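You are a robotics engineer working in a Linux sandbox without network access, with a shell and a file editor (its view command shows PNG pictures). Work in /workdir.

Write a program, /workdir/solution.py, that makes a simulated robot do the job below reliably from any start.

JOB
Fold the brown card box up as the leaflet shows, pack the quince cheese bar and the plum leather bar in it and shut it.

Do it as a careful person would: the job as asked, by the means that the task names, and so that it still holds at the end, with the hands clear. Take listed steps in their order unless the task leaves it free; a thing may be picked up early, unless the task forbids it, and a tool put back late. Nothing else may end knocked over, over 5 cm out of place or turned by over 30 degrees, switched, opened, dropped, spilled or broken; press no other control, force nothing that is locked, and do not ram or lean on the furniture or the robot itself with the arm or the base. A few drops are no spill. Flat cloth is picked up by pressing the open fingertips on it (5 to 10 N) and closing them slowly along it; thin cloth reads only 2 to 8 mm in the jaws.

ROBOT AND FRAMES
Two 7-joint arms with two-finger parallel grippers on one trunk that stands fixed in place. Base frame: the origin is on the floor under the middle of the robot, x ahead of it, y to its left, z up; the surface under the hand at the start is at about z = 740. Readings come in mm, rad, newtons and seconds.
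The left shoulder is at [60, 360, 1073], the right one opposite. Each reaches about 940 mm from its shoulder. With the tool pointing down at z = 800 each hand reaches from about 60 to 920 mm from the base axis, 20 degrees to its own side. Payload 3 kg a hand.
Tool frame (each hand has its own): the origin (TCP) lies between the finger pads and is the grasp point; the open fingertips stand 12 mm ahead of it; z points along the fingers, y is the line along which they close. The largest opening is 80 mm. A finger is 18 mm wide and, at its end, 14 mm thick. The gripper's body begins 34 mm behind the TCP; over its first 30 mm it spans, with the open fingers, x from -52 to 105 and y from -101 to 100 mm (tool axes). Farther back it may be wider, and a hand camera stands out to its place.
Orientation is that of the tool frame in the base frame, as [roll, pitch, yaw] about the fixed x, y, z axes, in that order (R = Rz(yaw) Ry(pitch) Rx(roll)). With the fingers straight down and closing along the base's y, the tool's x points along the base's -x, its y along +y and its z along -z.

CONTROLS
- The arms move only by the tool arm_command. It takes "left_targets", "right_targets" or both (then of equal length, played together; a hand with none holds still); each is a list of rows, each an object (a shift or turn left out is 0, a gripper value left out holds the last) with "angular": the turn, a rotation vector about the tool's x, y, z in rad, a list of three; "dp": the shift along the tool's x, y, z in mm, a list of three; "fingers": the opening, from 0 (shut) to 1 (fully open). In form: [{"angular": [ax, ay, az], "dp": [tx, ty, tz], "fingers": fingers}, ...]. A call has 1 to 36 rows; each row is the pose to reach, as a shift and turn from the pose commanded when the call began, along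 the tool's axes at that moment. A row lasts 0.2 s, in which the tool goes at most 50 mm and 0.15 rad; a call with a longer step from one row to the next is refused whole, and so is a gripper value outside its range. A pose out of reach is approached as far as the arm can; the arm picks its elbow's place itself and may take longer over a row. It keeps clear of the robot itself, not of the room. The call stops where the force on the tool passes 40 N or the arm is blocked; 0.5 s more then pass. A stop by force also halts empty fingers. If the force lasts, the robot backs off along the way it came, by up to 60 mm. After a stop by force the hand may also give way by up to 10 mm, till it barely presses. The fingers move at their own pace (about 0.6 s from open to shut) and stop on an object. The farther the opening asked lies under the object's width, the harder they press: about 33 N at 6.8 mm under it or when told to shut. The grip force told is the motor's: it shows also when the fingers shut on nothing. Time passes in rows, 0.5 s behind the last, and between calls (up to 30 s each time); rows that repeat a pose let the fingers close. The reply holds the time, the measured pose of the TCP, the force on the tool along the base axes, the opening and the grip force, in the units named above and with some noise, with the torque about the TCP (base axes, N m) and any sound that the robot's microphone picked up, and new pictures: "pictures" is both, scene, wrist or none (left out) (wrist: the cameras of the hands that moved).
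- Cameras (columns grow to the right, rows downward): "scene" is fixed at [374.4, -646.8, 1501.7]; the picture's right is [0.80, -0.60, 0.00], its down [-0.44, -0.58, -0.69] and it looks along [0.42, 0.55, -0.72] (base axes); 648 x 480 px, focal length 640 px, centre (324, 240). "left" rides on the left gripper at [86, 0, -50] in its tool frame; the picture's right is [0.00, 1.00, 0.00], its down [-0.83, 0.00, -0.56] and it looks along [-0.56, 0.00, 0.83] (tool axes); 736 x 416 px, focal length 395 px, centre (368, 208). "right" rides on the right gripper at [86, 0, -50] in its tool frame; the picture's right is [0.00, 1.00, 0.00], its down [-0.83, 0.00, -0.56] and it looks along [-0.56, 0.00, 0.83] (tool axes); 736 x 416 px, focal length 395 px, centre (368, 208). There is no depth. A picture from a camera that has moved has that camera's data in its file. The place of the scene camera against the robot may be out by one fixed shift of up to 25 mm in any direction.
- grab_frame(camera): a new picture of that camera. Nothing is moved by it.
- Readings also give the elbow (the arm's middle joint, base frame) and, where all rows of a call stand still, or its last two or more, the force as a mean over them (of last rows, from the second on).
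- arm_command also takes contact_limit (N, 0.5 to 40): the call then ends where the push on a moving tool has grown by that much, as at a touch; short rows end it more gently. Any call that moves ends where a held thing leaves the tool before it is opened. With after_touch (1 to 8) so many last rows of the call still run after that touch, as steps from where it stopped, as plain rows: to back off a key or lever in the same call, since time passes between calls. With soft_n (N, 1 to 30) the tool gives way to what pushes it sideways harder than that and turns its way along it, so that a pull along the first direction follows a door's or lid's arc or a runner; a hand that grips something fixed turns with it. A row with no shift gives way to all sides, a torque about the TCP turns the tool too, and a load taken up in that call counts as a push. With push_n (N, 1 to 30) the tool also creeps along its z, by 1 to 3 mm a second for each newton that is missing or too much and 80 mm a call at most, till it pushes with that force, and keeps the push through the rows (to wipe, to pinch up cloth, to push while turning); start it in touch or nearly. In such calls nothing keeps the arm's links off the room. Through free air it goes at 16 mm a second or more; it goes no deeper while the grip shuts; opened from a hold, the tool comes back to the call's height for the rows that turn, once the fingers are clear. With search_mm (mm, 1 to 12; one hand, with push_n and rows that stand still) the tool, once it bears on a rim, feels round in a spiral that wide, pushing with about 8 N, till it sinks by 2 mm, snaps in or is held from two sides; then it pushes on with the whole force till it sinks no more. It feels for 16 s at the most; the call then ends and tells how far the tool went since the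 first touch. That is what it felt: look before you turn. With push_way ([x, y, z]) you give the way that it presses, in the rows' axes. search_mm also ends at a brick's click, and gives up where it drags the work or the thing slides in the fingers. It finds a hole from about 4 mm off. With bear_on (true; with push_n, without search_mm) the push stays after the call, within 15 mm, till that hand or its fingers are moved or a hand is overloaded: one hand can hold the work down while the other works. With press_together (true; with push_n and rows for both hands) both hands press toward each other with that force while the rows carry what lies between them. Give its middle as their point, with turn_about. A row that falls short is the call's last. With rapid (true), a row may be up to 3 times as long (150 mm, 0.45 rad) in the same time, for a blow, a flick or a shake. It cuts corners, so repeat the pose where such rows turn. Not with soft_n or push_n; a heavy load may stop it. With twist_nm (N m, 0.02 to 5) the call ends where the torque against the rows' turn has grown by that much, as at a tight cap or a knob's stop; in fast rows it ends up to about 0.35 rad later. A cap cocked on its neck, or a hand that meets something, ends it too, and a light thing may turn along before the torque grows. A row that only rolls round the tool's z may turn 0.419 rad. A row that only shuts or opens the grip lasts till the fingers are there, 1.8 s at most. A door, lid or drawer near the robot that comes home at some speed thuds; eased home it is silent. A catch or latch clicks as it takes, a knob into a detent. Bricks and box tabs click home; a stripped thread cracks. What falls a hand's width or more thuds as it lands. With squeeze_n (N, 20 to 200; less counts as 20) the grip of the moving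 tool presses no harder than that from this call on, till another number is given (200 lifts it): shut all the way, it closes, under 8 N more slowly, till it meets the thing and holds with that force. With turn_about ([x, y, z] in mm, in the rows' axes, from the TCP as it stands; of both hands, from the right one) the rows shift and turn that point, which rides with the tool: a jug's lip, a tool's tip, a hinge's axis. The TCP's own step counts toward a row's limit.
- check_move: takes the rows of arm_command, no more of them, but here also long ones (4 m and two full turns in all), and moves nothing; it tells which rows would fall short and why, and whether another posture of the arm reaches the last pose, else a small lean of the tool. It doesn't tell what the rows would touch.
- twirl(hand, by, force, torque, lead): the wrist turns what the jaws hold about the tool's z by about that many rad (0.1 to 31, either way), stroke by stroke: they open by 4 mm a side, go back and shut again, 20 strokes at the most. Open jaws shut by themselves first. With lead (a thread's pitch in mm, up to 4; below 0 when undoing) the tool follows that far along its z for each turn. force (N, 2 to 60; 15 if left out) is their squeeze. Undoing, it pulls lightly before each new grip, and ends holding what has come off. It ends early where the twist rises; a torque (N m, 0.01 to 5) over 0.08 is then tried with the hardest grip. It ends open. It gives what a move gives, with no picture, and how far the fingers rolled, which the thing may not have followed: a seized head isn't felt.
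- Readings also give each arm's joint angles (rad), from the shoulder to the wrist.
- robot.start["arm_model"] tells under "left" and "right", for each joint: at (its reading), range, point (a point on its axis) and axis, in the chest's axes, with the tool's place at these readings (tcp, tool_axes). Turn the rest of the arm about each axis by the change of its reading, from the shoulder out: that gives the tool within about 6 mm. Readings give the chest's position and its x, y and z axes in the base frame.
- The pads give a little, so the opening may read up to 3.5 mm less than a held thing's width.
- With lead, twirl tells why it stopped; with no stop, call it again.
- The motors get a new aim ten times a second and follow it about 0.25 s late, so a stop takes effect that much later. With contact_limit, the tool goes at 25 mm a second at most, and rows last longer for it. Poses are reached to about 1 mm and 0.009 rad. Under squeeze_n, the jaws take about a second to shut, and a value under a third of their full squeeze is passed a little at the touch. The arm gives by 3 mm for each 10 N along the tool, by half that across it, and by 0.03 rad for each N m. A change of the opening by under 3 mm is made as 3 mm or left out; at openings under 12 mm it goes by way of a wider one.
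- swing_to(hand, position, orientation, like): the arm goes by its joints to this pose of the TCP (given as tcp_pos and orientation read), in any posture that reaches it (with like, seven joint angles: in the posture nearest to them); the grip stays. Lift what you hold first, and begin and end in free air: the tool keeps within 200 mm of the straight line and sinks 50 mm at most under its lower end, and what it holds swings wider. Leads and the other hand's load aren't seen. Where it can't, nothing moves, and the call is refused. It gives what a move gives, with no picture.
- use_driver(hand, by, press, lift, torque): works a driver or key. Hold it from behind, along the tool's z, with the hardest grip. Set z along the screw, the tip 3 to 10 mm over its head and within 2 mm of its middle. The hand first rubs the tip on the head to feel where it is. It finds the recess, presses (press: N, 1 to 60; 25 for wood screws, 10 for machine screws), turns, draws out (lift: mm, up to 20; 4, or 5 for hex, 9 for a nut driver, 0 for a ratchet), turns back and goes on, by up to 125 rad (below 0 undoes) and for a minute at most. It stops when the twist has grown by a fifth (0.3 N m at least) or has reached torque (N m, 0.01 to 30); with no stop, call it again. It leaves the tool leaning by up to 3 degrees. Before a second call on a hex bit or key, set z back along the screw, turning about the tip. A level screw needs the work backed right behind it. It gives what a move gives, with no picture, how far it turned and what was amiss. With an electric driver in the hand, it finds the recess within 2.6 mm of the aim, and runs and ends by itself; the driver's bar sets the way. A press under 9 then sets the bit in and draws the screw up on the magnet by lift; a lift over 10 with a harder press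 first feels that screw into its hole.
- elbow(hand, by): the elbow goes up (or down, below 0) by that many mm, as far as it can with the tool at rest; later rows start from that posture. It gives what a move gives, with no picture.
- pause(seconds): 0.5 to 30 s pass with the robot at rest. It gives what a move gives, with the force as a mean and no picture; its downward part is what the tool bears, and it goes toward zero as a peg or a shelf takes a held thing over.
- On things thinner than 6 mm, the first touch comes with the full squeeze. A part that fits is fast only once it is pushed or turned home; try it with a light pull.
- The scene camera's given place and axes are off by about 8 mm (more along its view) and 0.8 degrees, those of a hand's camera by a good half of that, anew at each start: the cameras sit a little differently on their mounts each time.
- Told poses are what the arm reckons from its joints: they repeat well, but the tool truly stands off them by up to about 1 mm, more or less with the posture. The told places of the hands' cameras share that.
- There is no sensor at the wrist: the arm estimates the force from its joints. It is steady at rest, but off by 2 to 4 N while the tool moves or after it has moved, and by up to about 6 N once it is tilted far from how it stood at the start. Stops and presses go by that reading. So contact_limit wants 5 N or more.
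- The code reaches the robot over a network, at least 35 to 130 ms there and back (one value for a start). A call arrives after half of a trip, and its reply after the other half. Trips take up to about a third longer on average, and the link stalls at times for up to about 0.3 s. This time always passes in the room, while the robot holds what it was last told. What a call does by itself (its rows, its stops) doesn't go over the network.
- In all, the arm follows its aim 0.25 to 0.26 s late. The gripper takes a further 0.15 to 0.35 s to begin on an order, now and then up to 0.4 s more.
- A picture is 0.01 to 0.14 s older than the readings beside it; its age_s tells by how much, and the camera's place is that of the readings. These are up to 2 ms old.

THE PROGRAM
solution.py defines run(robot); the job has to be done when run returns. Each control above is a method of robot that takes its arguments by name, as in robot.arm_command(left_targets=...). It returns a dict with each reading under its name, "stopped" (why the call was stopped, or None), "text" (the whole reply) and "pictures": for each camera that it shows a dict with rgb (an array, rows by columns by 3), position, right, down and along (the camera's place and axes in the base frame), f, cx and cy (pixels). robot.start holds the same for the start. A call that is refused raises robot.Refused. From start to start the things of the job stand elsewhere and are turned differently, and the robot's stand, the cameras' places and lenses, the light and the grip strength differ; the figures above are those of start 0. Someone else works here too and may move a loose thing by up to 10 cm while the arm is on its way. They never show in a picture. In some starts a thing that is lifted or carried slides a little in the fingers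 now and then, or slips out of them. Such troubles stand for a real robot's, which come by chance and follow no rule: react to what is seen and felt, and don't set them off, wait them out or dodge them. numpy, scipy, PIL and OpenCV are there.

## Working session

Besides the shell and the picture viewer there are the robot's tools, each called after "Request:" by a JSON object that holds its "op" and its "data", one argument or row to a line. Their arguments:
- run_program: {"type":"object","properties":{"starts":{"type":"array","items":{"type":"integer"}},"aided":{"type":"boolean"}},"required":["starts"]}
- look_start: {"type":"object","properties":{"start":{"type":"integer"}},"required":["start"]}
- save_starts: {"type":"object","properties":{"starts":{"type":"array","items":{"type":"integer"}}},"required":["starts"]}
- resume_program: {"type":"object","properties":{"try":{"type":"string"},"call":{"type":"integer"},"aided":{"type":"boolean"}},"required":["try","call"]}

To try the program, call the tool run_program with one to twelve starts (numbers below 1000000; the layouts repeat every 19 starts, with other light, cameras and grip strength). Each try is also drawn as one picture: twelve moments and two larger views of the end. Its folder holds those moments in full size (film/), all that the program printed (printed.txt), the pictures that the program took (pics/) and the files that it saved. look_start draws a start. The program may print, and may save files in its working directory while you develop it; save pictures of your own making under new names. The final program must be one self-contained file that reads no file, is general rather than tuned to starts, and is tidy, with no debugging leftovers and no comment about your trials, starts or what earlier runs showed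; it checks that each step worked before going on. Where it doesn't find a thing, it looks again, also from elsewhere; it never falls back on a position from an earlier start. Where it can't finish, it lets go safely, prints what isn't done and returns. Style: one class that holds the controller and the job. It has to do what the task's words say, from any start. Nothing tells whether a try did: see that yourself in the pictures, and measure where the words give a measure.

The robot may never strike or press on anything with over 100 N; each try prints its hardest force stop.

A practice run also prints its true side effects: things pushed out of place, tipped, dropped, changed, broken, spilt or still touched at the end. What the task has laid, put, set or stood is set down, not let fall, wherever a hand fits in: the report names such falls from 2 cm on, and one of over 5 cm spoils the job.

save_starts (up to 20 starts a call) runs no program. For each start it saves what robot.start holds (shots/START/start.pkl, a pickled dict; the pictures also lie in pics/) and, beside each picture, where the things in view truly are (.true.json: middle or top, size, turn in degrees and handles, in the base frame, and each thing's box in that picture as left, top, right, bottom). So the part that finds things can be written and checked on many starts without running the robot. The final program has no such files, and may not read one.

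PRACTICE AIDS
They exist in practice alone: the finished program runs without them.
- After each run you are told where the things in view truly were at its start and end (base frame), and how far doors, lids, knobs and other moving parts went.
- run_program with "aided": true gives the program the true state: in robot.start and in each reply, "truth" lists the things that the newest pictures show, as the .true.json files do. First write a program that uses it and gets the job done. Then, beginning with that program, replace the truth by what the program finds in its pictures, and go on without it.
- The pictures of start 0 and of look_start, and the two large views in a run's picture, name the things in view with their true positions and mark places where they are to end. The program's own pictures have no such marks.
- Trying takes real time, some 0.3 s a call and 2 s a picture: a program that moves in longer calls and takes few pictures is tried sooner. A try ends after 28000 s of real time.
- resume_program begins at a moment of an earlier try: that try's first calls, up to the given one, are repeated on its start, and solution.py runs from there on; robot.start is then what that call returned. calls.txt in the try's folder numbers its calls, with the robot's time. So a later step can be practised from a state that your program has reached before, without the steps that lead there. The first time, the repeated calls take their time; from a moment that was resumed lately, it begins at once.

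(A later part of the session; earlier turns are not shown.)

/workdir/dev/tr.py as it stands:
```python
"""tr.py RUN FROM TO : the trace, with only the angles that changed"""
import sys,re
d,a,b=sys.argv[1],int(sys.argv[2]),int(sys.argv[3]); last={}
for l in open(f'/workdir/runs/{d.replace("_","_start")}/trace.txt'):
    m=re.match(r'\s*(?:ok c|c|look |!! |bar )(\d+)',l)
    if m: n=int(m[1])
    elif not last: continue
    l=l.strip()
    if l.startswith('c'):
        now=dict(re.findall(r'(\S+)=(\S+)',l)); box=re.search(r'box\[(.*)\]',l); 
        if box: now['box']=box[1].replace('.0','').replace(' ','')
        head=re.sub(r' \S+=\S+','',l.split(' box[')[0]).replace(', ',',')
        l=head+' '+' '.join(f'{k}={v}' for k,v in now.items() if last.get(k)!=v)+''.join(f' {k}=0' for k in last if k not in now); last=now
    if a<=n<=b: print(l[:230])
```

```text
truly, at the start (base frame, mm): brown card box middle [684.0, -155.0, 741.0], turned 155.0 degrees; quince cheese bar middle [582.0, 165.0, 750.0], turned 53.0 degrees; brown card box inside top [684.0, -156.0, 743.0], turned 155.0 degrees; plum leather bar middle [766.0, 89.0, 750.0], turned 106.0 degrees; brown card box right back ear middle [533.0, -205.0, 741.0], turned to 0.0 degrees (shut 90.0, open 0.0); brown card box back wall middle [637.0, -255.0, 741.0], turned to -0.0 degrees (shut 90.0, open 0.0); brown card box right side middle [580.0, -106.0, 741.0], turned to 0.0 degrees (shut 90.0, open 0.0); brown card box right lid wing middle [495.0, -309.0, 741.0], turned to 0.0 degrees (shut 90.0, open 0.0); brown card box lid middle [592.0, -351.0, 741.0], turned to -0.0 degrees (shut 90.0, open 0.0); brown card box left back ear middle [742.0, -304.0, 741.0], turned to 0.0 degrees (shut 90.0, open 0.0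); brown card box right front ear middle [628.0, -4.0, 741.0], turned to -0.0 degrees (shut 90.0, open 0.0); brown card box left lid wing middle [687.0, -398.0, 741.0], turned to 0.0 degrees (shut 90.0, open 0.0); brown card box left side middle [789.0, -204.0, 741.0], turned to 0.0 degrees (shut 90.0, open 0.0); brown card box lid flap middle [549.0, -442.0, 741.0], turned to 0.0 degrees (shut 90.0, open 0.0); brown card box front wall middle [732.0, -55.0, 741.0], turned to -0.0 degrees (shut 90.0, open 0.0); brown card box wall top middle [743.0, -30.0, 741.0], turned to -0.0 degrees (shut 90.0, open 0.0)
truly, at the end (base frame, mm): brown card box wall top middle [610.0, 286.0, 790.0], turned to 80.7 degrees (shut 90.0, open 0.0); brown card box front wall middle [610.0, 290.0, 766.0], turned to 89.5 degrees (shut 90.0, open 0.0); brown card box inner wall middle [610.0, 282.0, 767.0], turned to 98.4 degrees (shut 90.0, open 0.0); brown card box lid flap middle [610.0, 278.0, 767.0], turned to 86.9 degrees (shut 90.0, open 0.0); brown card box lid middle [612.0, 196.0, 788.0], turned to 93.0 degrees (shut 90.0, open 0.0); brown card box right lid wing middle [527.0, 197.0, 769.0], turned to 94.8 degrees (shut 90.0, open 0.0); brown card box right side middle [520.0, 200.0, 766.0], turned to 89.3 degrees (shut 90.0, open 0.0); brown card box left side middle [704.0, 205.0, 766.0], turned to 89.3 degrees (shut 90.0, open 0.0); brown card box back wall middle [614.0, 115.0, 766.0], turned to 88.1 degrees (shut 90.0, open 0.0)
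truly, parts that move: brown card box right back ear turns from 90 (shut) to 0 (open) degrees: 0 at the start, -43.3 to 147.6 on the way, 89.4 at the end; brown card box back wall turns from 90 (shut) to 0 (open) degrees: -0 at the start, -0.9 to 90.5 on the way, 88.1 at the end; brown card box right side turns from 90 (shut) to 0 (open) degrees: 0 at the start, 0 to 150.4 on the way, 89.3 at the end; brown card box right lid wing turns from 90 (shut) to 0 (open) degrees: 0 at the start, 0 to 159.6 on the way, 94.8 at the end; brown card box lid turns from 90 (shut) to 0 (open) degrees: -0 at the start, -2.3 to 93 on the way, 93 at the end; brown card box left back ear turns from 90 (shut) to 0 (open) degrees: 0 at the start, -36.7 to 146.6 on the way, 89.4 at the end; brown card box right front ear turns from 90 (shut) to 0 (open) degrees: -0 at the start, -43.4 to 147.5 on the way, 89.6 at the end; brown card box left lid wing turns from 90 (shut) to 0 (open) degrees: 0 at the start, 0 to 159.1 on the way, 94.5 at the end
The box is folded, packed and shut.

start 1069: the program ran to its end; ended at 900 s after 427 calls; force stops 2, the hardest at 40 N; side effects: none; picture: runs/051_start1069/film.png
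truly, at the start (base frame, mm): brown card box middle [702.0, -107.0, 741.0], turned 175.0 degrees; quince cheese bar middle [687.0, 233.0, 750.0], turned 85.0 degrees; brown card box inside top [702.0, -109.0, 743.0], turned 175.0 degrees; plum leather bar middle [808.0, 105.0, 750.0], turned -5.0 degrees; brown card box right back ear middle [577.0, -207.0, 741.0], turned to 0.0 degrees (shut 90.0, open 0.0); brown card box right side middle [586.0, -97.0, 741.0], turned to 0.0 degrees (shut 90.0, open 0.0); brown card box right lid wing middle [578.0, -317.0, 741.0], turned to 0.0 degrees (shut 90.0, open 0.0); brown card box back wall middle [692.0, -217.0, 741.0], turned to -0.0 degrees (shut 90.0, open 0.0); brown card box lid middle [683.0, -322.0, 741.0], turned to 0.0 degrees (shut 90.0, open 0.0); brown card box right front ear middle [596.0, 15.0, 741.0], turned to -0.0 degrees (shut 90.0, open 0.0); brown card box lid flap middle [675.0, -423.0, 741.0], turned to 0.0 degrees (shut 90.0, open 0.0); brown card box front wall middle [711.0, 3.0, 741.0], turned to -0.0 degrees (shut 90.0, open 0.0); brown card box left back ear middle [807.0, -226.0, 741.0], turned to 0.0 degrees (shut 90.0, open 0.0); brown card box wall top middle [713.0, 31.0, 741.0], turned to -0.0 degrees (shut 90.0, open 0.0); brown card box left lid wing middle [788.0, -334.0, 741.0], turned to 0.0 degrees (shut 90.0, open 0.0); brown card box left side middle [817.0, -117.0, 741.0], turned to 0.0 degrees (shut 90.0, open 0.0)
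truly, at the end (base frame, mm): brown card box wall top middle [613.0, 283.0, 790.0], turned to 80.4 degrees (shut 90.0, open 0.0); brown card box front wall middle [613.0, 287.0, 766.0], turned to 89.5 degrees (shut 90.0, open 0.0); brown card box inner wall middle [613.0, 280.0, 767.0], turned to 98.6 degrees (shut 90.0, open 0.0); brown card box lid flap middle [613.0, 275.0, 768.0], turned to 86.5 degrees (shut 90.0, open 0.0); brown card box lid middle [613.0, 193.0, 789.0], turned to 93.2 degrees (shut 90.0, open 0.0); brown card box right lid wing middle [528.0, 195.0, 770.0], turned to 93.8 degrees (shut 90.0, open 0.0); brown card box right side middle [522.0, 199.0, 766.0], turned to 89.3 degrees (shut 90.0, open 0.0); brown card box left side middle [705.0, 200.0, 766.0], turned to 89.4 degrees (shut 90.0, open 0.0); brown card box back wall middle [614.0, 112.0, 766.0], turned to 87.4 degrees (shut 90.0, open 0.0)
truly, parts that move: brown card box right back ear turns from 90 (shut) to 0 (open) degrees: 0 at the start, -46.7 to 147 on the way, 89.4 at the end; brown card box right side turns from 90 (shut) to 0 (open) degrees: 0 at the start, 0 to 151.3 on the way, 89.3 at the end; brown card box right lid wing turns from 90 (shut) to 0 (open) degrees: 0 at the start, 0 to 158.1 on the way, 93.8 at the end; brown card box back wall turns from 90 (shut) to 0 (open) degrees: -0 at the start, -1.4 to 90.5 on the way, 87.4 at the end; brown card box lid turns from 90 (shut) to 0 (open) degrees: 0 at the start, -2.3 to 93.2 on the way, 93.2 at the end; brown card box right front ear turns from 90 (shut) to 0 (open) degrees: -0 at the start, -46.8 to 146.9 on the way, 89.6 at the end; brown card box lid flap turns from 90 (shut) to 0 (open) degrees: 0 at the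 start, 0 to 105.2 on the way, 86.5 at the end; brown card box front wall turns from 90 (shut) to 0 (open) degrees: -0 at the start, -0.8 to 90.7 on the way, 89.5 at the end
While the front wall is not locked: the right hand was stopped: stopped in row 1 (left hand): the force on the tool passed its limit at 40 N (the readings are from after the stop); the commanded pose is now the measured one
Moving the quince cheese bar: the left hand was stopped: stopped in row 5 (left hand): the force on the tool changed by as much as was asked; the commanded pose now lies on the row's line, as far along as the tool got
Moving the plum leather bar: the left hand was stopped: stopped in row 5 (left hand): the force on the tool passed its limit at 40 N (the readings are from after the stop); the commanded pose is now the measured one
The box is folded, packed and shut.

start 1089: the program ran to its end; ended at 834 s after 373 calls; force stops 0; side effects: none; picture: runs/051_start1089/film.png
truly, at the start (base frame, mm): brown card box middle [675.0, -325.0, 741.0], turned 157.0 degrees; quince cheese bar middle [661.0, -36.0, 750.0], turned -21.0 degrees; brown card box inside top [675.0, -326.0, 743.0], turned 157.0 degrees; plum leather bar middle [848.0, -23.0, 750.0], turned -107.0 degrees; brown card box inner wall middle [739.0, -173.0, 741.0], turned to -0.0 degrees (shut 90.0, open 0.0); brown card box right front ear middle [613.0, -176.0, 741.0], turned to -0.0 degrees (shut 90.0, open 0.0); brown card box wall top middle [729.0, -197.0, 741.0], turned to -0.0 degrees (shut 90.0, open 0.0); brown card box front wall middle [718.0, -223.0, 741.0], turned to -0.0 degrees (shut 90.0, open 0.0); brown card box right back ear middle [526.0, -382.0, 741.0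], turned to 0.0 degrees (shut 90.0, open 0.0); brown card box right lid wing middle [493.0, -486.0, 741.0], turned to 0.0 degrees (shut 90.0, open 0.0); brown card box right side middle [569.0, -280.0, 741.0], turned to 0.0 degrees (shut 90.0, open 0.0); brown card box back wall middle [632.0, -427.0, 741.0], turned to -0.0 degrees (shut 90.0, open 0.0); brown card box lid middle [592.0, -524.0, 741.0], turned to -0.0 degrees (shut 90.0, open 0.0); brown card box left front ear middle [826.0, -266.0, 741.0], turned to -0.0 degrees (shut 90.0, open 0.0); brown card box lid flap middle [552.0, -617.0, 741.0], turned to 0.0 degrees (shut 90.0, open 0.0); brown card box left lid wing middle [688.0, -568.0, 741.0], turned to 0.0 degrees (shut 90.0, open 0.0)
truly, at the end (base frame, mm): brown card box wall top middle [617.0, 279.0, 790.0], turned to 80.0 degrees (shut 90.0, open 0.0); brown card box front wall middle [617.0, 283.0, 766.0], turned to 89.5 degrees (shut 90.0, open 0.0); brown card box inner wall middle [617.0, 275.0, 767.0], turned to 99.1 degrees (shut 90.0, open 0.0); brown card box lid flap middle [617.0, 271.0, 766.0], turned to 87.2 degrees (shut 90.0, open 0.0); brown card box lid middle [616.0, 190.0, 788.0], turned to 92.7 degrees (shut 90.0, open 0.0); brown card box right lid wing middle [530.0, 193.0, 769.0], turned to 92.0 degrees (shut 90.0, open 0.0); brown card box right side middle [525.0, 196.0, 766.0], turned to 89.3 degrees (shut 90.0, open 0.0); brown card box left side middle [708.0, 195.0, 766.0], turned to 89.3 degrees (shut 90.0, open 0.0); brown card box back wall middle [616.0, 108.0, 766.0], turned to 88.6 degrees (shut 90.0, open 0.0); leaflet middle [989.0, -344.0, 873.0], turned -94.0 degrees
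truly, parts that move: brown card box inner wall turns from 90 (shut) to 0 (open) degrees: -0 at the start, -0 to 108.2 on the way, 99.1 at the end; brown card box right front ear turns from 90 (shut) to 0 (open) degrees: -0 at the start, -37.4 to 147.6 on the way, 89.6 at the end; brown card box wall top turns from 90 (shut) to 0 (open) degrees: -0 at the start, -0.1 to 95.4 on the way, 80 at the end; brown card box front wall turns from 90 (shut) to 0 (open) degrees: -0 at the start, -1.6 to 90.7 on the way, 89.5 at the end; brown card box right back ear turns from 90 (shut) to 0 (open) degrees: 0 at the start, -37.4 to 147.2 on the way, 89.5 at the end; brown card box right lid wing turns from 90 (shut) to 0 (open) degrees: 0 at the start, 0 to 154.9 on the way, 92 at the end; brown card box right side turns from 90 (shut) to 0 (open) degrees: 0 at the start, 0 to 148.9 on the way, 89.3 at the end; brown card box back wall turns from 90 (shut) to 0 (open) degrees: -0 at the start, -0.7 to 90.5 on the way, 88.6 at the end
The box is folded, packed and shut.

start 1115: the program ran to its end; ended at 818 s after 369 calls; force stops 0; side effects: none; picture: runs/051_start1115/film.png
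truly, at the start (base frame, mm): brown card box middle [701.0, -147.0, 741.0], turned -174.0 degrees; quince cheese bar middle [667.0, 112.0, 750.0], turned 122.0 degrees; brown card box inside top [701.0, -149.0, 743.0], turned -174.0 degrees; plum leather bar middle [899.0, 167.0, 750.0], turned -5.0 degrees; brown card box right back ear middle [599.0, -270.0, 741.0], turned to 0.0 degrees (shut 90.0, open 0.0); brown card box right lid wing middle [621.0, -377.0, 741.0], turned to 0.0 degrees (shut 90.0, open 0.0); brown card box back wall middle [713.0, -258.0, 741.0], turned to -0.0 degrees (shut 90.0, open 0.0); brown card box right side middle [586.0, -160.0, 741.0], turned to 0.0 degrees (shut 90.0, open 0.0); brown card box lid middle [725.0, -362.0, 741.0], turned to 0.0 degrees (shut 90.0, open 0.0); brown card box inner wall middle [683.0, 17.0, 741.0], turned to 0.0 degrees (shut 90.0, open 0.0); brown card box wall top middle [686.0, -10.0, 741.0], turned to -0.0 degrees (shut 90.0, open 0.0); brown card box right front ear middle [574.0, -49.0, 741.0], turned to -0.0 degrees (shut 90.0, open 0.0); brown card box lid flap middle [736.0, -463.0, 741.0], turned to 0.0 degrees (shut 90.0, open 0.0); brown card box front wall middle [689.0, -37.0, 741.0], turned to -0.0 degrees (shut 90.0, open 0.0); brown card box left back ear middle [828.0, -244.0, 741.0], turned to 0.0 degrees (shut 90.0, open 0.0); brown card box left lid wing middle [830.0, -354.0, 741.0], turned to 0.0 degrees (shut 90.0, open 0.0)
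truly, at the end (base frame, mm): brown card box wall top middle [662.0, 280.0, 790.0], turned to 80.2 degrees (shut 90.0, open 0.0); brown card box front wall middle [662.0, 284.0, 766.0], turned to 89.5 degrees (shut 90.0, open 0.0); brown card box inner wall middle [662.0, 276.0, 767.0], turned to 98.8 degrees (shut 90.0, open 0.0); brown card box lid flap middle [662.0, 272.0, 765.0], turned to 86.2 degrees (shut 90.0, open 0.0); brown card box lid middle [663.0, 190.0, 787.0], turned to 93.7 degrees (shut 90.0, open 0.0); brown card box right side middle [572.0, 195.0, 766.0], turned to 89.5 degrees (shut 90.0, open 0.0); brown card box right lid wing middle [578.0, 191.0, 768.0], turned to 93.3 degrees (shut 90.0, open 0.0); brown card box left side middle [755.0, 198.0, 766.0], turned to 89.5 degrees (shut 90.0, open 0.0); brown card box back wall middle [665.0, 109.0, 766.0], turned to 88.0 degrees (shut 90.0, open 0.0)
truly, parts that move: brown card box right back ear turns from 90 (shut) to 0 (open) degrees: 0 at the start, -52.8 to 146.8 on the way, 89.8 at the end; brown card box right lid wing turns from 90 (shut) to 0 (open) degrees: 0 at the start, 0 to 157.1 on the way, 93.3 at the end; brown card box back wall turns from 90 (shut) to 0 (open) degrees: -0 at the start, -1.1 to 90.5 on the way, 88 at the end; brown card box right side turns from 90 (shut) to 0 (open) degrees: 0 at the start, 0 to 152.9 on the way, 89.5 at the end; brown card box lid turns from 90 (shut) to 0 (open) degrees: 0 at the start, -1.7 to 93.7 on the way, 93.7 at the end; brown card box inner wall turns from 90 (shut) to 0 (open) degrees: 0 at the start, 0 to 108.3 on the way, 98.8 at the end; brown card box wall top turns from 90 (shut) to 0 (open) degrees: -0 at the start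, -0.1 to 98.1 on the way, 80.2 at the end; brown card box right front ear turns from 90 (shut) to 0 (open) degrees: -0 at the start, -52.8 to 146.4 on the way, 89.6 at the end
The box is folded, packed and shut.

start 1135: the program ran to its end; ended at 839 s after 380 calls; force stops 0; side effects: none; picture: runs/051_start1135/film.png
truly, at the start (base frame, mm): brown card box middle [729.0, -227.0, 741.0], turned -179.0 degrees; quince cheese bar middle [818.0, 205.0, 750.0], turned -9.0 degrees; brown card box inside top [729.0, -229.0, 743.0], turned -179.0 degrees; plum leather bar middle [890.0, 91.0, 750.0], turned -19.0 degrees; brown card box right back ear middle [615.0, -339.0, 741.0], turned to 0.0 degrees (shut 90.0, open 0.0); brown card box right side middle [613.0, -229.0, 741.0], turned to 0.0 degrees (shut 90.0, open 0.0); brown card box right lid wing middle [626.0, -448.0, 741.0], turned to 0.0 degrees (shut 90.0, open 0.0); brown card box back wall middle [730.0, -338.0, 741.0], turned to -0.0 degrees (shut 90.0, open 0.0); brown card box right front ear middle [612.0, -116.0, 741.0], turned to -0.0 degrees (shut 90.0, open 0.0); brown card box lid middle [732.0, -443.0, 741.0], turned to 0.0 degrees (shut 90.0, open 0.0); brown card box front wall middle [727.0, -116.0, 741.0], turned to -0.0 degrees (shut 90.0, open 0.0); brown card box wall top middle [727.0, -89.0, 741.0], turned to -0.0 degrees (shut 90.0, open 0.0); brown card box left back ear middle [846.0, -336.0, 741.0], turned to 0.0 degrees (shut 90.0, open 0.0); brown card box left side middle [844.0, -225.0, 741.0], turned to 0.0 degrees (shut 90.0, open 0.0); brown card box lid flap middle [733.0, -544.0, 741.0], turned to 0.0 degrees (shut 90.0, open 0.0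); brown card box inner wall middle [726.0, -62.0, 741.0], turned to 0.0 degrees (shut 90.0, open 0.0)
truly, at the end (base frame, mm): brown card box middle [619.0, 197.0, 741.0], turned 179.0 degrees; brown card box wall top middle [620.0, 280.0, 790.0], turned to 80.3 degrees (shut 90.0, open 0.0); brown card box front wall middle [620.0, 284.0, 766.0], turned to 89.5 degrees (shut 90.0, open 0.0); brown card box inner wall middle [620.0, 277.0, 767.0], turned to 98.7 degrees (shut 90.0, open 0.0); brown card box lid flap middle [620.0, 272.0, 764.0], turned to 85.4 degrees (shut 90.0, open 0.0); brown card box lid middle [619.0, 190.0, 787.0], turned to 94.3 degrees (shut 90.0, open 0.0); brown card box right side middle [528.0, 198.0, 766.0], turned to 89.5 degrees (shut 90.0, open 0.0); brown card box right lid wing middle [533.0, 193.0, 768.0], turned to 92.9 degrees (shut 90.0, open 0.0); brown card box left side middle [711.0, 196.0, 766.0], turned to 89.5 degrees (shut 90.0, open 0.0); brown card box back wall middle [618.0, 109.0, 766.0], turned to 87.5 degrees (shut 90.0, open 0.0)
truly, parts that move: brown card box right back ear turns from 90 (shut) to 0 (open) degrees: 0 at the start, -27.9 to 146.1 on the way, 89.5 at the end; brown card box right side turns from 90 (shut) to 0 (open) degrees: 0 at the start, 0 to 146.5 on the way, 89.5 at the end; brown card box right lid wing turns from 90 (shut) to 0 (open) degrees: 0 at the start, 0 to 156.6 on the way, 92.9 at the end; brown card box back wall turns from 90 (shut) to 0 (open) degrees: -0 at the start, -2.3 to 90.6 on the way, 87.5 at the end; brown card box right front ear turns from 90 (shut) to 0 (open) degrees: -0 at the start, -27.9 to 147 on the way, 89.6 at the end; brown card box lid turns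 from 90 (shut) to 0 (open) degrees: 0 at the start, -3 to 94.3 on the way, 94.3 at the end; brown card box front wall turns from 90 (shut) to 0 (open) degrees: -0 at the start, -1.1 to 90.7 on the way, 89.5 at the end; brown card box wall top turns from 90 (shut) to 0 (open) degrees: -0 at the start, -0.1 to 96.2 on the way, 80.3 at the end
Moving the plum leather bar: the plum leather bar is not in the fingers
The box is folded, packed and shut.

start 1152: the program ran to its end; ended at 813 s after 371 calls; force stops 0; side effects: none; picture: runs/051_start1152/film.png
truly, at the start (base frame, mm): brown card box middle [701.0, -136.0, 741.0], turned 177.0 degrees; quince cheese bar middle [732.0, 117.0, 750.0], turned -113.0 degrees; brown card box inside top [701.0, -137.0, 743.0], turned 177.0 degrees; plum leather bar middle [885.0, 94.0, 750.0], turned 111.0 degrees; brown card box right back ear middle [581.0, -240.0, 741.0], turned to 0.0 degrees (shut 90.0, open 0.0); brown card box right lid wing middle [585.0, -350.0, 741.0], turned to 0.0 degrees (shut 90.0, open 0.0); brown card box right side middle [586.0, -130.0, 741.0], turned to 0.0 degrees (shut 90.0, open 0.0); brown card box back wall middle [696.0, -246.0, 741.0], turned to -0.0 degrees (shut 90.0, open 0.0); brown card box right front ear middle [591.0, -18.0, 741.0], turned to -0.0 degrees (shut 90.0, open 0.0); brown card box lid middle [691.0, -352.0, 741.0], turned to 0.0 degrees (shut 90.0, open 0.0); brown card box inner wall middle [709.0, 29.0, 741.0], turned to 0.0 degrees (shut 90.0, open 0.0); brown card box wall top middle [708.0, 2.0, 741.0], turned to -0.0 degrees (shut 90.0, open 0.0); brown card box front wall middle [707.0, -25.0, 741.0], turned to -0.0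 degrees (shut 90.0, open 0.0); brown card box lid flap middle [686.0, -452.0, 741.0], turned to 0.0 degrees (shut 90.0, open 0.0)
truly, at the end (base frame, mm): brown card box wall top middle [606.0, 295.0, 790.0], turned to 79.5 degrees (shut 90.0, open 0.0); brown card box front wall middle [606.0, 299.0, 766.0], turned to 89.5 degrees (shut 90.0, open 0.0); brown card box inner wall middle [606.0, 292.0, 767.0], turned to 99.5 degrees (shut 90.0, open 0.0); brown card box lid flap middle [606.0, 287.0, 766.0], turned to 85.8 degrees (shut 90.0, open 0.0); brown card box lid middle [607.0, 205.0, 787.0], turned to 93.9 degrees (shut 90.0, open 0.0); brown card box right lid wing middle [520.0, 207.0, 769.0], turned to 91.2 degrees (shut 90.0, open 0.0); brown card box right side middle [515.0, 211.0, 766.0], turned to 89.4 degrees (shut 90.0, open 0.0); brown card box left side middle [699.0, 212.0, 766.0], turned to 89.4 degrees (shut 90.0, open 0.0); brown card box back wall middle [607.0, 124.0, 766.0], turned to 87.5 degrees (shut 90.0, open 0.0)
truly, parts that move: brown card box right back ear turns from 90 (shut) to 0 (open) degrees: 0 at the start, -45.6 to 147.1 on the way, 89.5 at the end; brown card box right lid wing turns from 90 (shut) to 0 (open) degrees: 0 at the start, 0 to 154 on the way, 91.2 at the end; brown card box right side turns from 90 (shut) to 0 (open) degrees: 0 at the start, 0 to 150.9 on the way, 89.4 at the end; brown card box back wall turns from 90 (shut) to 0 (open) degrees: -0 at the start, -1.3 to 90.5 on the way, 87.5 at the end; brown card box right front ear turns from 90 (shut) to 0 (open) degrees: -0 at the start, -45.6 to 146.9 on the way, 89.6 at the end; brown card box lid turns from 90 (shut) to 0 (open) degrees: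 0 at the start, -2.3 to 93.9 on the way, 93.9 at the end; brown card box inner wall turns from 90 (shut) to 0 (open) degrees: 0 at the start, 0 to 112.3 on the way, 99.5 at the end; brown card box wall top turns from 90 (shut) to 0 (open) degrees: -0 at the start, -0.1 to 98.1 on the way, 79.5 at the end
The box is folded, packed and shut.

start 1176: the program ran to its end; ended at 530 s after 247 calls; force stops 0; side effects: none; picture: runs/051_start1176/film.png
truly, at the start (base frame, mm): brown card box middle [696.0, -177.0, 741.0], turned 179.0 degrees; quince cheese bar middle [634.0, 200.0, 750.0], turned 52.0 degrees; brown card box inside top [696.0, -179.0, 743.0], turned 179.0 degrees; plum leather bar middle [783.0, 110.0, 750.0], turned 42.0 degrees; brown card box right back ear middle [578.0, -285.0, 741.0], turned to 0.0 degrees (shut 90.0, open 0.0); brown card box right lid wing middle [586.0, -395.0, 741.0], turned to 0.0 degrees (shut 90.0, open 0.0); brown card box right side middle [580.0, -175.0, 741.0], turned to 0.0 degrees (shut 90.0, open 0.0); brown card box back wall middle [694.0, -288.0, 741.0], turned to -0.0 degrees (shut 90.0, open 0.0); brown card box lid middle [692.0, -393.0, 741.0], turned to 0.0 degrees (shut 90.0, open 0.0); brown card box right front ear middle [583.0, -63.0, 741.0], turned to -0.0 degrees (shut 90.0, open 0.0); brown card box inner wall middle [699.0, -12.0, 741.0], turned to 0.0 degrees (shut 90.0, open 0.0); brown card box lid flap middle [690.0, -494.0, 741.0], turned to 0.0 degrees (shut 90.0, open 0.0); brown card box wall top middle [699.0, -39.0, 741.0], turned to -0.0 degrees (shut 90.0, open 0.0); brown card box left back ear middle [809.0, -290.0, 741.0], turned to 0.0 degrees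 (shut 90.0, open 0.0); brown card box front wall middle [698.0, -66.0, 741.0], turned to -0.0 degrees (shut 90.0, open 0.0); brown card box left lid wing middle [797.0, -399.0, 741.0], turned to 0.0 degrees (shut 90.0, open 0.0)
truly, at the end (base frame, mm): brown card box middle [639.0, -60.0, 742.0], turned 0.0 degrees; quince cheese bar middle [833.0, 326.0, 750.0], turned 90.0 degrees; brown card box inside top [639.0, -58.0, 743.0], turned 0.0 degrees; plum leather bar middle [748.0, 326.0, 750.0], turned 90.0 degrees; brown card box wall top middle [638.0, -143.0, 791.0], turned to 70.1 degrees (shut 90.0, open 0.0); brown card box front wall middle [638.0, -147.0, 766.0], turned to 89.7 degrees (shut 90.0, open 0.0); brown card box left front ear middle [576.0, -143.0, 765.0], turned to 89.6 degrees (shut 90.0, open 0.0); brown card box inner wall middle [638.0, -139.0, 768.0], turned to 107.5 degrees (shut 90.0, open 0.0); brown card box lid middle [640.0, 156.0, 741.0], turned to 0.0 degrees (shut 90.0, open 0.0); brown card box left lid wing middle [534.0, 160.0, 742.0], turned to 0.1 degrees (shut 90.0, open 0.0); brown card box right front ear middle [701.0, -144.0, 766.0], turned to 89.6 degrees (shut 90.0, open 0.0); brown card box right lid wing middle [746.0, 159.0, 742.0], turned to 0.5 degrees (shut 90.0, open 0.0); brown card box left side middle [547.0, -59.0, 766.0], turned to 90.2 degrees (shut 90.0, open 0.0); brown card box right side middle [730.0, -60.0, 766.0], turned to 89.7 degrees (shut 90.0, open 0.0)
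truly, parts that move: brown card box right back ear turns from 90 (shut) to 0 (open) degrees: 0 at the start, -40.2 to 146.6 on the way, 83.5 at the end; brown card box right lid wing turns from 90 (shut) to 0 (open) degrees: 0 at the start, 0 to 0.5 on the way, 0.5 at the end; brown card box right side turns from 90 (shut) to 0 (open) degrees: 0 at the start, 0 to 149.6 on the way, 89.7 at the end; brown card box back wall turns from 90 (shut) to 0 (open) degrees: -0 at the start, -1 to 0.7 on the way, -0 at the end; brown card box lid turns from 90 (shut) to 0 (open) degrees: 0 at the start, -0.1 to 0.8 on the way, 0 at the end; brown card box right front ear turns from 90 (shut) to 0 (open) degrees: -0 at the start, -40.2 to 147.1 on the way, 89.6 at the end; brown card box inner wall turns from 90 (shut) to 0 (open) degrees: 0 at the start, 0 to 108.6 on the way, 107.5 at the end; brown card box lid flap turns from 90 (shut) to 0 (open) degrees: 0 at the start, 0 to 0 on the way, 0 at the end
Moving the plum leather bar: the plum leather bar is not in the fingers
Given up: the front wall is not locked. Not done: folding the tray, folding the lid, packing and shutting

start 1180: the program ran to its end; ended at 791 s after 361 calls; force stops 2, the hardest at 40 N; side effects: none; picture: runs/051_start1180/film.png
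truly, at the start (base frame, mm): brown card box middle [647.0, -337.0, 741.0], turned 177.0 degrees; quince cheese bar middle [622.0, -62.0, 750.0], turned 83.0 degrees; brown card box inside top [647.0, -339.0, 743.0], turned 177.0 degrees; plum leather bar middle [744.0, -57.0, 750.0], turned 173.0 degrees; brown card box right back ear middle [526.0, -441.0, 741.0], turned to 0.0 degrees (shut 90.0, open 0.0); brown card box right side middle [532.0, -331.0, 741.0], turned to -0.0 degrees (shut 90.0, open 0.0); brown card box back wall middle [641.0, -448.0, 741.0], turned to -0.0 degrees (shut 90.0, open 0.0); brown card box right lid wing middle [530.0, -551.0, 741.0], turned to 0.0 degrees (shut 90.0, open 0.0); brown card box right front ear middle [538.0, -219.0, 741.0], turned to -0.0 degrees (shut 90.0, open 0.0); brown card box lid middle [636.0, -553.0, 741.0], turned to 0.0 degrees (shut 90.0, open 0.0); brown card box front wall middle [653.0, -227.0, 741.0], turned to -0.0 degrees (shut 90.0, open 0.0); brown card box wall top middle [655.0, -199.0, 741.0], turned to -0.0 degrees (shut 90.0, open 0.0); brown card box inner wall middle [656.0, -173.0, 741.0], turned to 0.0 degrees (shut 90.0, open 0.0); brown card box left back ear middle [757.0, -454.0, 741.0], turned to 0.0 degrees (shut 90.0, open 0.0); brown card box left side middle [763.0, -344.0, 741.0], turned to 0.0 degrees (shut 90.0, open 0.0); brown card box lid flap middle [630.0, -654.0, 741.0], turned to 0.0 degrees (shut 90.0, open 0.0)
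truly, at the end (base frame, mm): brown card box wall top middle [613.0, 286.0, 790.0], turned to 80.1 degrees (shut 90.0, open 0.0); brown card box lid flap middle [613.0, 278.0, 773.0], turned to 89.9 degrees (shut 90.0, open 0.0); brown card box front wall middle [612.0, 289.0, 766.0], turned to 89.5 degrees (shut 90.0, open 0.0); brown card box inner wall middle [613.0, 282.0, 767.0], turned to 99.0 degrees (shut 90.0, open 0.0); brown card box lid middle [613.0, 197.0, 791.0], turned to 89.9 degrees (shut 90.0, open 0.0); brown card box right lid wing middle [527.0, 199.0, 773.0], turned to 92.3 degrees (shut 90.0, open 0.0); brown card box right side middle [521.0, 202.0, 766.0], turned to 89.0 degrees (shut 90.0, open 0.0); brown card box left side middle [705.0, 203.0, 766.0], turned to 89.4 degrees (shut 90.0, open 0.0); brown card box back wall middle [614.0, 115.0, 766.0], turned to 88.9 degrees (shut 90.0, open 0.0)
truly, parts that move: brown card box right back ear turns from 90 (shut) to 0 (open) degrees: 0 at the start, -28.7 to 146.7 on the way, 89.5 at the end; brown card box right side turns from 90 (shut) to 0 (open) degrees: -0 at the start, -0 to 147 on the way, 89 at the end; brown card box back wall turns from 90 (shut) to 0 (open) degrees: -0 at the start, -0.8 to 90.5 on the way, 88.9 at the end; brown card box right lid wing turns from 90 (shut) to 0 (open) degrees: 0 at the start, 0 to 155.6 on the way, 92.3 at the end; brown card box right front ear turns from 90 (shut) to 0 (open) degrees: -0 at the start, -28.8 to 147.4 on the way, 89.6 at the end; brown card box lid turns from 90 (shut) to 0 (open) degrees: 0 at the start, -2.3 to 89.9 on the way, 89.9 at the end; brown card box front wall turns from 90 (shut) to 0 (open) degrees: -0 at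 the start, -1.1 to 90.7 on the way, 89.5 at the end; brown card box wall top turns from 90 (shut) to 0 (open) degrees: -0 at the start, -0.1 to 97.8 on the way, 80.1 at the end
The box is folded, packed and shut.

start 1201: the program ran to its end; ended at 833 s after 376 calls; force stops 1, the hardest at 40 N; side effects: none; picture: runs/051_start1201/film.png
truly, at the start (base frame, mm): brown card box middle [691.0, -253.0, 741.0], turned 155.0 degrees; quince cheese bar middle [600.0, 0.0, 750.0], turned -157.0 degrees; brown card box inside top [690.0, -255.0, 743.0], turned 155.0 degrees; plum leather bar middle [768.0, 26.0, 750.0], turned 27.0 degrees; brown card box right back ear middle [540.0, -305.0, 741.0], turned to 0.0 degrees (shut 90.0, open 0.0); brown card box right lid wing middle [503.0, -408.0, 741.0], turned to 0.0 degrees (shut 90.0, open 0.0); brown card box back wall middle [644.0, -354.0, 741.0], turned to -0.0 degrees (shut 90.0, open 0.0); brown card box lid middle [600.0, -449.0, 741.0], turned to 0.0 degrees (shut 90.0, open 0.0); brown card box right side middle [586.0, -205.0, 741.0], turned to 0.0 degrees (shut 90.0, open 0.0); brown card box lid flap middle [558.0, -541.0, 741.0], turned to 0.0 degrees (shut 90.0, open 0.0); brown card box left lid wing middle [695.0, -497.0, 741.0], turned to 0.0 degrees (shut 90.0, open 0.0); brown card box left back ear middle [749.0, -402.0, 741.0], turned to 0.0 degrees (shut 90.0, open 0.0); brown card box right front ear middle [633.0, -103.0, 741.0], turned to -0.0 degrees (shut 90.0, open 0.0); brown card box inner wall middle [760.0, -103.0, 741.0], turned to 0.0 degrees (shut 90.0, open 0.0); brown card box left side middle [796.0, -302.0, 741.0], turned to 0.0 degrees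 (shut 90.0, open 0.0); brown card box wall top middle [749.0, -128.0, 741.0], turned to -0.0 degrees (shut 90.0, open 0.0)
truly, at the end (base frame, mm): brown card box wall top middle [616.0, 279.0, 790.0], turned to 82.3 degrees (shut 90.0, open 0.0); brown card box front wall middle [616.0, 282.0, 766.0], turned to 89.4 degrees (shut 90.0, open 0.0); brown card box inner wall middle [616.0, 275.0, 767.0], turned to 96.8 degrees (shut 90.0, open 0.0); brown card box lid flap middle [616.0, 271.0, 768.0], turned to 87.6 degrees (shut 90.0, open 0.0); brown card box lid middle [616.0, 189.0, 788.0], turned to 92.2 degrees (shut 90.0, open 0.0); brown card box right lid wing middle [530.0, 192.0, 770.0], turned to 93.5 degrees (shut 90.0, open 0.0); brown card box right side middle [524.0, 196.0, 766.0], turned to 89.2 degrees (shut 90.0, open 0.0); brown card box left side middle [708.0, 195.0, 766.0], turned to 89.6 degrees (shut 90.0, open 0.0); brown card box back wall middle [616.0, 108.0, 766.0], turned to 88.5 degrees (shut 90.0, open 0.0)
truly, parts that move: brown card box right back ear turns from 90 (shut) to 0 (open) degrees: 0 at the start, -41.6 to 146.5 on the way, 89.5 at the end; brown card box right lid wing turns from 90 (shut) to 0 (open) degrees: 0 at the start, 0 to 157.3 on the way, 93.5 at the end; brown card box back wall turns from 90 (shut) to 0 (open) degrees: -0 at the start, -0.5 to 90.5 on the way, 88.5 at the end; brown card box lid turns from 90 (shut) to 0 (open) degrees: 0 at the start, -2.1 to 92.2 on the way, 92.2 at the end; brown card box right side turns from 90 (shut) to 0 (open) degrees: 0 at the start, 0 to 149.9 on the way, 89.2 at the end; brown card box lid flap turns from 90 (shut) to 0 (open) degrees: 0 at the start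, 0 to 108.4 on the way, 87.6 at the end; brown card box left lid wing turns from 90 (shut) to 0 (open) degrees: 0 at the start, -0.8 to 155.9 on the way, 92.4 at the end; brown card box left back ear turns from 90 (shut) to 0 (open) degrees: 0 at the start, -30.1 to 148 on the way, 89.5 at the end
Moving the quince cheese bar: the left hand was stopped: stopped in row 7 (left hand): the held thing left the tool; the commanded pose is now the measured one
While a side is not bent: the right hand was stopped: stopped in row 13 (right hand): the force on the tool passed its limit at 40 N (the readings are from after the stop); the commanded pose is now the measured one
The box is folded, packed and shut.
```

```bash
cd /workdir; cp -r src src_051; for r in runs/051_start*; do echo "== $r"; grep -v "^ok\|heard: click\|top-[0-9]" $r/loud.txt | sed 's/(the readings are.*//; s/; the commanded.*//' | cut -c1-130; done; n=$(grep -m1 "front wall raised" runs/051_start1176/loud.txt | sed 's/ok c\([0-9]*\).*/\1/'); python3 dev/tr.py 051_1176 $n $((n+50)) | cut -c1-180
```

```text
== runs/051_start1007
survey t26 edge 522 end 498 err 1.2 -0.5 0.7
  !! 74 stopped in row 31 (right hand): the force on the tool passed its limit at 40 N 
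  !! 116 stopped in row 32 (right hand): the force on the tool passed its limit at 40 N 
  !! 209 stopped in row 1 (left hand): the force on the tool passed its limit at 40 N 
== runs/051_start1027
survey t27 edge 524 end 398 err 2.0 -0.5 0.1
  !! 107 swing right
  bar 324 q (587 76 87) misfit 2.4 err 3.3 -2.6 -3.6
== runs/051_start1048
survey t26 edge 523 end 497 err 2.1 -0.4 -0.0
  !! 179 stopped in row 8 (right hand): the held thing left the tool
== runs/051_start1069
survey t26 edge 521 end 546 err -0.4 -0.8 0.0
  ear e+- -22 true -17.7
  ear e+- -22 true -17.7
  !! 202 stopped in row 8 (right hand): the held thing left the tool
  !! 209 stopped in row 1 (left hand): the force on the tool passed its limit at 40 N 
  !! 344 stopped in row 5 (left hand): the force on the tool changed by as much as was asked
  !! 374 stopped in row 5 (left hand): the force on the tool passed its limit at 40 N 
== runs/051_start1089
survey t29 edge 523 end 347 err 1.1 -1.4 -0.3
  !! 92 right hand out of reach, approached as far as the arm can: row 3 (row 3: joint 5, 6 at its end (1 is at the shoulder); sho
  !! 93 swing right
  !! 180 stopped in row 8 (right hand): the held thing left the tool
  look 285 r t667 sh0.75 (84 81 1.1) w-=85 err x-5.9 y-2.0 yaw1.1 w-2.2 BAD
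  look 291 r t689 sh0.73 (88 81 0.6) w-=94 err x-3.7 y-2.4 yaw0.6 w-1.9 BAD
== runs/051_start1115
survey t26 edge 572 end 497 err 1.1 -1.0 0.6
== runs/051_start1135
survey t28 edge 522 end 446 err 0.9 -2.2 -0.7
  look 93 r t202 sh0.93 (88 -186 179.5) s+=2 err x-1.0 y-3.5 yaw-0.5 s+1.6 BAD
  look 245 l t542 sh0.78 (46 -132 175.9) flap=50 err x-3.5 y-2.0 yaw-1.1 flap3.4 BAD
  look 296 r t675 sh0.71 (87 78 0.5) w-=81 err x-5.0 y-2.9 yaw1.5 w-1.6 BAD
  look 349 l t765 sh1.00 (98 78 -1.2) back=0 lid=3 flap=46 err x4.0 y-3.1 yaw-0.2 back-3.2 lid3.7 flap-0.3 BAD
  look 356 l t781 sh1.00 (95 189 -0.5) back=0 lid=3 flap=46 err x4.1 y-2.3 yaw-0.5 back-3.2 lid3.8 flap-0.0 BAD
  look 379 l t833 sh0.97 (102 195 -1.2) back=89 lid=90 flap=87 err x4.6 y-2.4 yaw-0.2 back1.6 lid-4.7 flap1.6 BAD
== runs/051_start1152
survey t26 edge 521 end 497 err 0.2 -1.0 0.2
  !! 77 swing right
== runs/051_start1176
survey t26 edge 570 end 497 err -1.5 -0.3 -0.2
== runs/051_start1180
survey t29 edge 523 end 399 err 0.6 -0.0 -0.3
  !! 177 stopped in row 11 (left hand): the force on the tool passed its limit at 40 N 
  !! 181 stopped in row 2 (right hand): the held thing left the tool
  !! 184 stopped in row 1 (left hand): the force on the tool passed its limit at 40 N 
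== runs/051_start1201
survey t28 edge 522 end 399 err -0.5 0.4 -0.4
  !! 20 stopped in row 7 (left hand): the held thing left the tool
  !! 51 stopped in row 13 (right hand): the force on the tool passed its limit at 40 N 
  !! 194 stopped in row 8 (right hand): the held thing left the tool
  look 282 r t629 sh1.00 (92 -127 178.6) w-=0 err x0.5 y3.5 yaw-0.4 w--0.4 BAD
  look 302 r t685 sh0.68 (87 84 0.5) w-=83 err x-6.3 y-0.1 yaw1.5 w-1.8 BAD
  bar 325 q (587 79 87) misfit 2.1 err 4.0 -0.8 -1.6
== runs/051_start406
survey t27 edge 520 end 497 err -1.0 0.2 0.1
  !! 197 stopped in row 2 (right hand): the held thing left the tool
  !! 200 stopped in row 1 (left hand): the force on the tool passed its limit at 40 N 
  !! 336 stopped in row 5 (left hand): the force on the tool changed by as much as was asked
look 196 r t438 sh0.96 (66 -59 179.7) front=28 err x-2.6 y-0.1 yaw-0.3 front-0.4
ok c196 t438 front wall raised | front=28
c197 t440 r[636,-188,970] o79.9 F[1,-1,2] q0.2/-0.1/0.9 
look 198 r t440 sh0.94 (66 -59 179.7) front=28 top=1 inner=-1 err x-2.9 y0.0 yaw-0.3 front-0.3 top0.8 inner-1.4
c199 t443 l[637,70,971] o79.7 F[0,1,1] q-0.0/0.0/0.9 
look 200 l t443 sh0.95 (68 -59 179.7)  err x-1.1 y-0.2 yaw-0.3
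c201 t445 l[637,18,765] o19.9 F[1,0,-1] q0.2/0.4/0.4 
c202 t447 l[638,18,757] o19.7 F[-3,1,10] q0.2/0.4/0.4 front=28.3 box=639,-60,741,0
look 203 r t447 sh0.99 (67 -59 179.7)  err x-2.5 y0.8 yaw-0.3
c204 t451 r[635,-296,768] o49.9 F[-1,0,1] q0.1/0.6/0.5 e-+=83.7 front=28.2 e++=83.7
c205 t454 r[635,-188,828] o49.7 F[1,-4,1] q0.2/0.5/0.6 e--=83.5 s-=86.4 e-+=89.0 inner=5.0 top=6.0 e+-=84.5 front=84.9 e++=88.9 box=639,-60,743,0
c206 t457 r[637,-131,800] o42.7 F[1,-4,5] q0.2/0.5/0.5 s-=86.9 e-+=95.2 inner=12.6 top=71.5 e+-=84.0 front=90.7 s+=86.5 e++=96.4 box=640,-59,741,0
c207 t460 r[637,-130,768] o33.4 F[0,-1,5] q0.0/0.0/0.5 s-=90.4 e-+=92.0 inner=45.3 top=98.1 front=90.6 s+=90.5 e++=92.0
c208 t461 r[636,-135,767] o23.0 F[2,1,3] q-0.0/0.0/0.5 e-+=89.6 inner=61.0 top=96.8 front=89.5 e++=89.6
c209 t461 r[636,-136,767] o21.8 F[4,2,1] q0.0/0.0/0.5 s-=90.2 e-+=89.5 inner=63.7 top=95.6 e+-=84.1 front=88.7
c210 t463 r[635,-138,768] o20.6 F[2,4,1] q0.1/0.1/0.5 inner=66.5 top=93.7 box=639,-60,741,-1
c211 t464 r[636,-140,768] o18.0 F[0,3,2] q0.1/0.1/0.5 inner=78.9 top=85.4 front=88.6 e++=89.5
c212 t465 r[636,-142,768] o16.1 F[0,4,2] q0.2/0.2/0.4 inner=89.2 top=78.7 front=88.7 e++=89.6 box=639,-60,741,0
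c213 t466 r[636,-141,769] o15.8 F[0,2,4] q0.1/0.1/0.5 inner=89.4 top=78.6
c214 t467 r[636,-140,769] o16.3 F[1,3,7] q0.0/0.0/0.5 inner=90.1 top=78.2 front=88.8 box=640,-60,741,0
c215 t467 r[636,-140,769] o16.1 F[-1,-4,7] q-0.0/0.0/0.5 e-+=89.6 inner=92.4 top=75.9 front=89.7
c216 t468 r[636,-141,769] o14.9 F[-2,-1,5] q0.0/0.1/0.5 s-=89.9 inner=94.1 top=75.7 front=88.9
c217 t470 r[636,-142,769] o12.7 F[-1,1,5] q0.1/0.1/0.5 inner=102.8 top=71.0 front=89.3 s+=90.4
c218 t470 r[636,-142,769] o13.9 F[0,2,5] q0.2/0.2/0.4 inner=103.7 top=70.6 front=89.4
c219 t471 r[636,-142,768] o12.2 F[0,3,4] q0.1/0.1/0.5 inner=103.6 top=70.7
c220 t472 r[636,-142,768] o11.8 F[1,0,4] q-0.0/0.0/0.5 s-=89.8 inner=105.6 top=69.4 front=89.9
c221 t474 r[636,-142,768] o39.8 F[1,1,-1] q-0.0/0.0/0.5 inner=108.6 top=69.7 e+-=84.0 front=89.8
c222 t476 r[637,-144,886] o39.8 F[1,0,2] q-0.0/0.0/0.7 inner=108.5 s+=90.3
c223 t476 l[637,19,822] o19.9 F[1,2,-1] q0.2/0.4/0.5 inner=108.2 top=69.8 e+-=83.2 box=638,-60,741,0
c224 t480 l[600,421,1000] o79.9 F[0,1,0] q-0.1/0.0/0.9 
c225 t484 r[636,-189,970] o79.9 F[2,1,-1] q0.2/-0.1/0.9 
look 226 r t484 sh0.95 (66 -59 179.6) front=89 top=48 inner=27 err x-1.7 y1.1 yaw-0.4 front-0.3 top-21.6 inner-81.6 BAD
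c227 t488 r[636,-141,811] o0.0 F[0,0,-1] q-0.0/0.0/0.6 
c228 t490 r[636,-141,805] o0.0 F[-1,-1,12] q-0.0/0.0/0.6 s-=89.7 inner=107.8 top=70.1 front=89.7 box=639,-60,741,0
c229 t491 r[635,-142,848] o0.0 F[0,0,-1] q-0.0/0.0/0.7 inner=107.9 top=70.0 box=638,-60,741,0
c230 t495 r[635,-188,970] o79.9 F[1,1,-1] q0.2/-0.1/0.9 
look 231 r t495 sh0.95 (66 -59 179.5) front=90 top=48 inner=27 err x-1.6 y0.9 yaw-0.5 front0.1 top-22.0 inner-81.3 BAD
c232 t499 r[635,-142,811] o0.0 F[0,0,0] q-0.1/0.1/0.6 
c233 t501 r[636,-142,804] o0.0 F[-5,-1,12] q-0.1/0.1/0.6 inner=107.8 top=70.1 front=89.8 box=639,-60,741,0
c234 t502 r[635,-142,848] o0.0 F[1,0,0] q-0.1/0.1/0.7 top=70.0 front=89.7
c235 t506 r[635,-188,970] o79.7 F[1,0,-1] q0.1/-0.0/0.9 
look 236 r t506 sh0.95 (67 -59 179.6) front=90 top=48 inner=27 err x-2.2 y1.0 yaw-0.4 front0.1 top-21.9 inner-81.1 BAD
c237 t510 r[637,-142,812] o0.0 F[0,0,0] q-0.1/0.1/0.6 
c238 t511 r[637,-142,804] o0.0 F[-3,-3,13] q-0.1/0.1/0.6 inner=107.6 top=70.1 s+=90.2
c239 t512 r[636,-143,848] o0.0 F[1,0,-1] q-0.1/0.1/0.7 box=639,-60,742,0
c240 t516 r[636,-188,971] o79.7 F[0,1,-1] q0.1/-0.0/0.9 
look 241 r t516 sh0.94 (67 -59 179.7) front=90 top=48 inner=27 err x-2.2 y1.0 yaw-0.3 front0.0 top-22.0 inner-81.0 BAD
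c242 t520 r[637,-141,811] o0.0 F[0,0,1] q-0.1/0.1/0.6 
c243 t522 r[637,-141,805] o0.0 F[-2,-2,14] q-0.1/0.1/0.6 inner=107.5 top=70.2 box=639,-60,741,0
c244 t523 r[636,-142,847] o0.0 F[1,1,-2] q-0.1/0.1/0.7 top=70.1 box=639,-60,742,0
c245 t527 r[636,-188,970] o79.4 F[0,1,0] q0.1/-0.0/0.9 
look 246 r t527 sh0.95 (67 -59 179.7) front=90 top=48 inner=27 err x-2.4 y0.7 yaw-0.3 front0.2 top-22.0 inner-80.8 BAD
```

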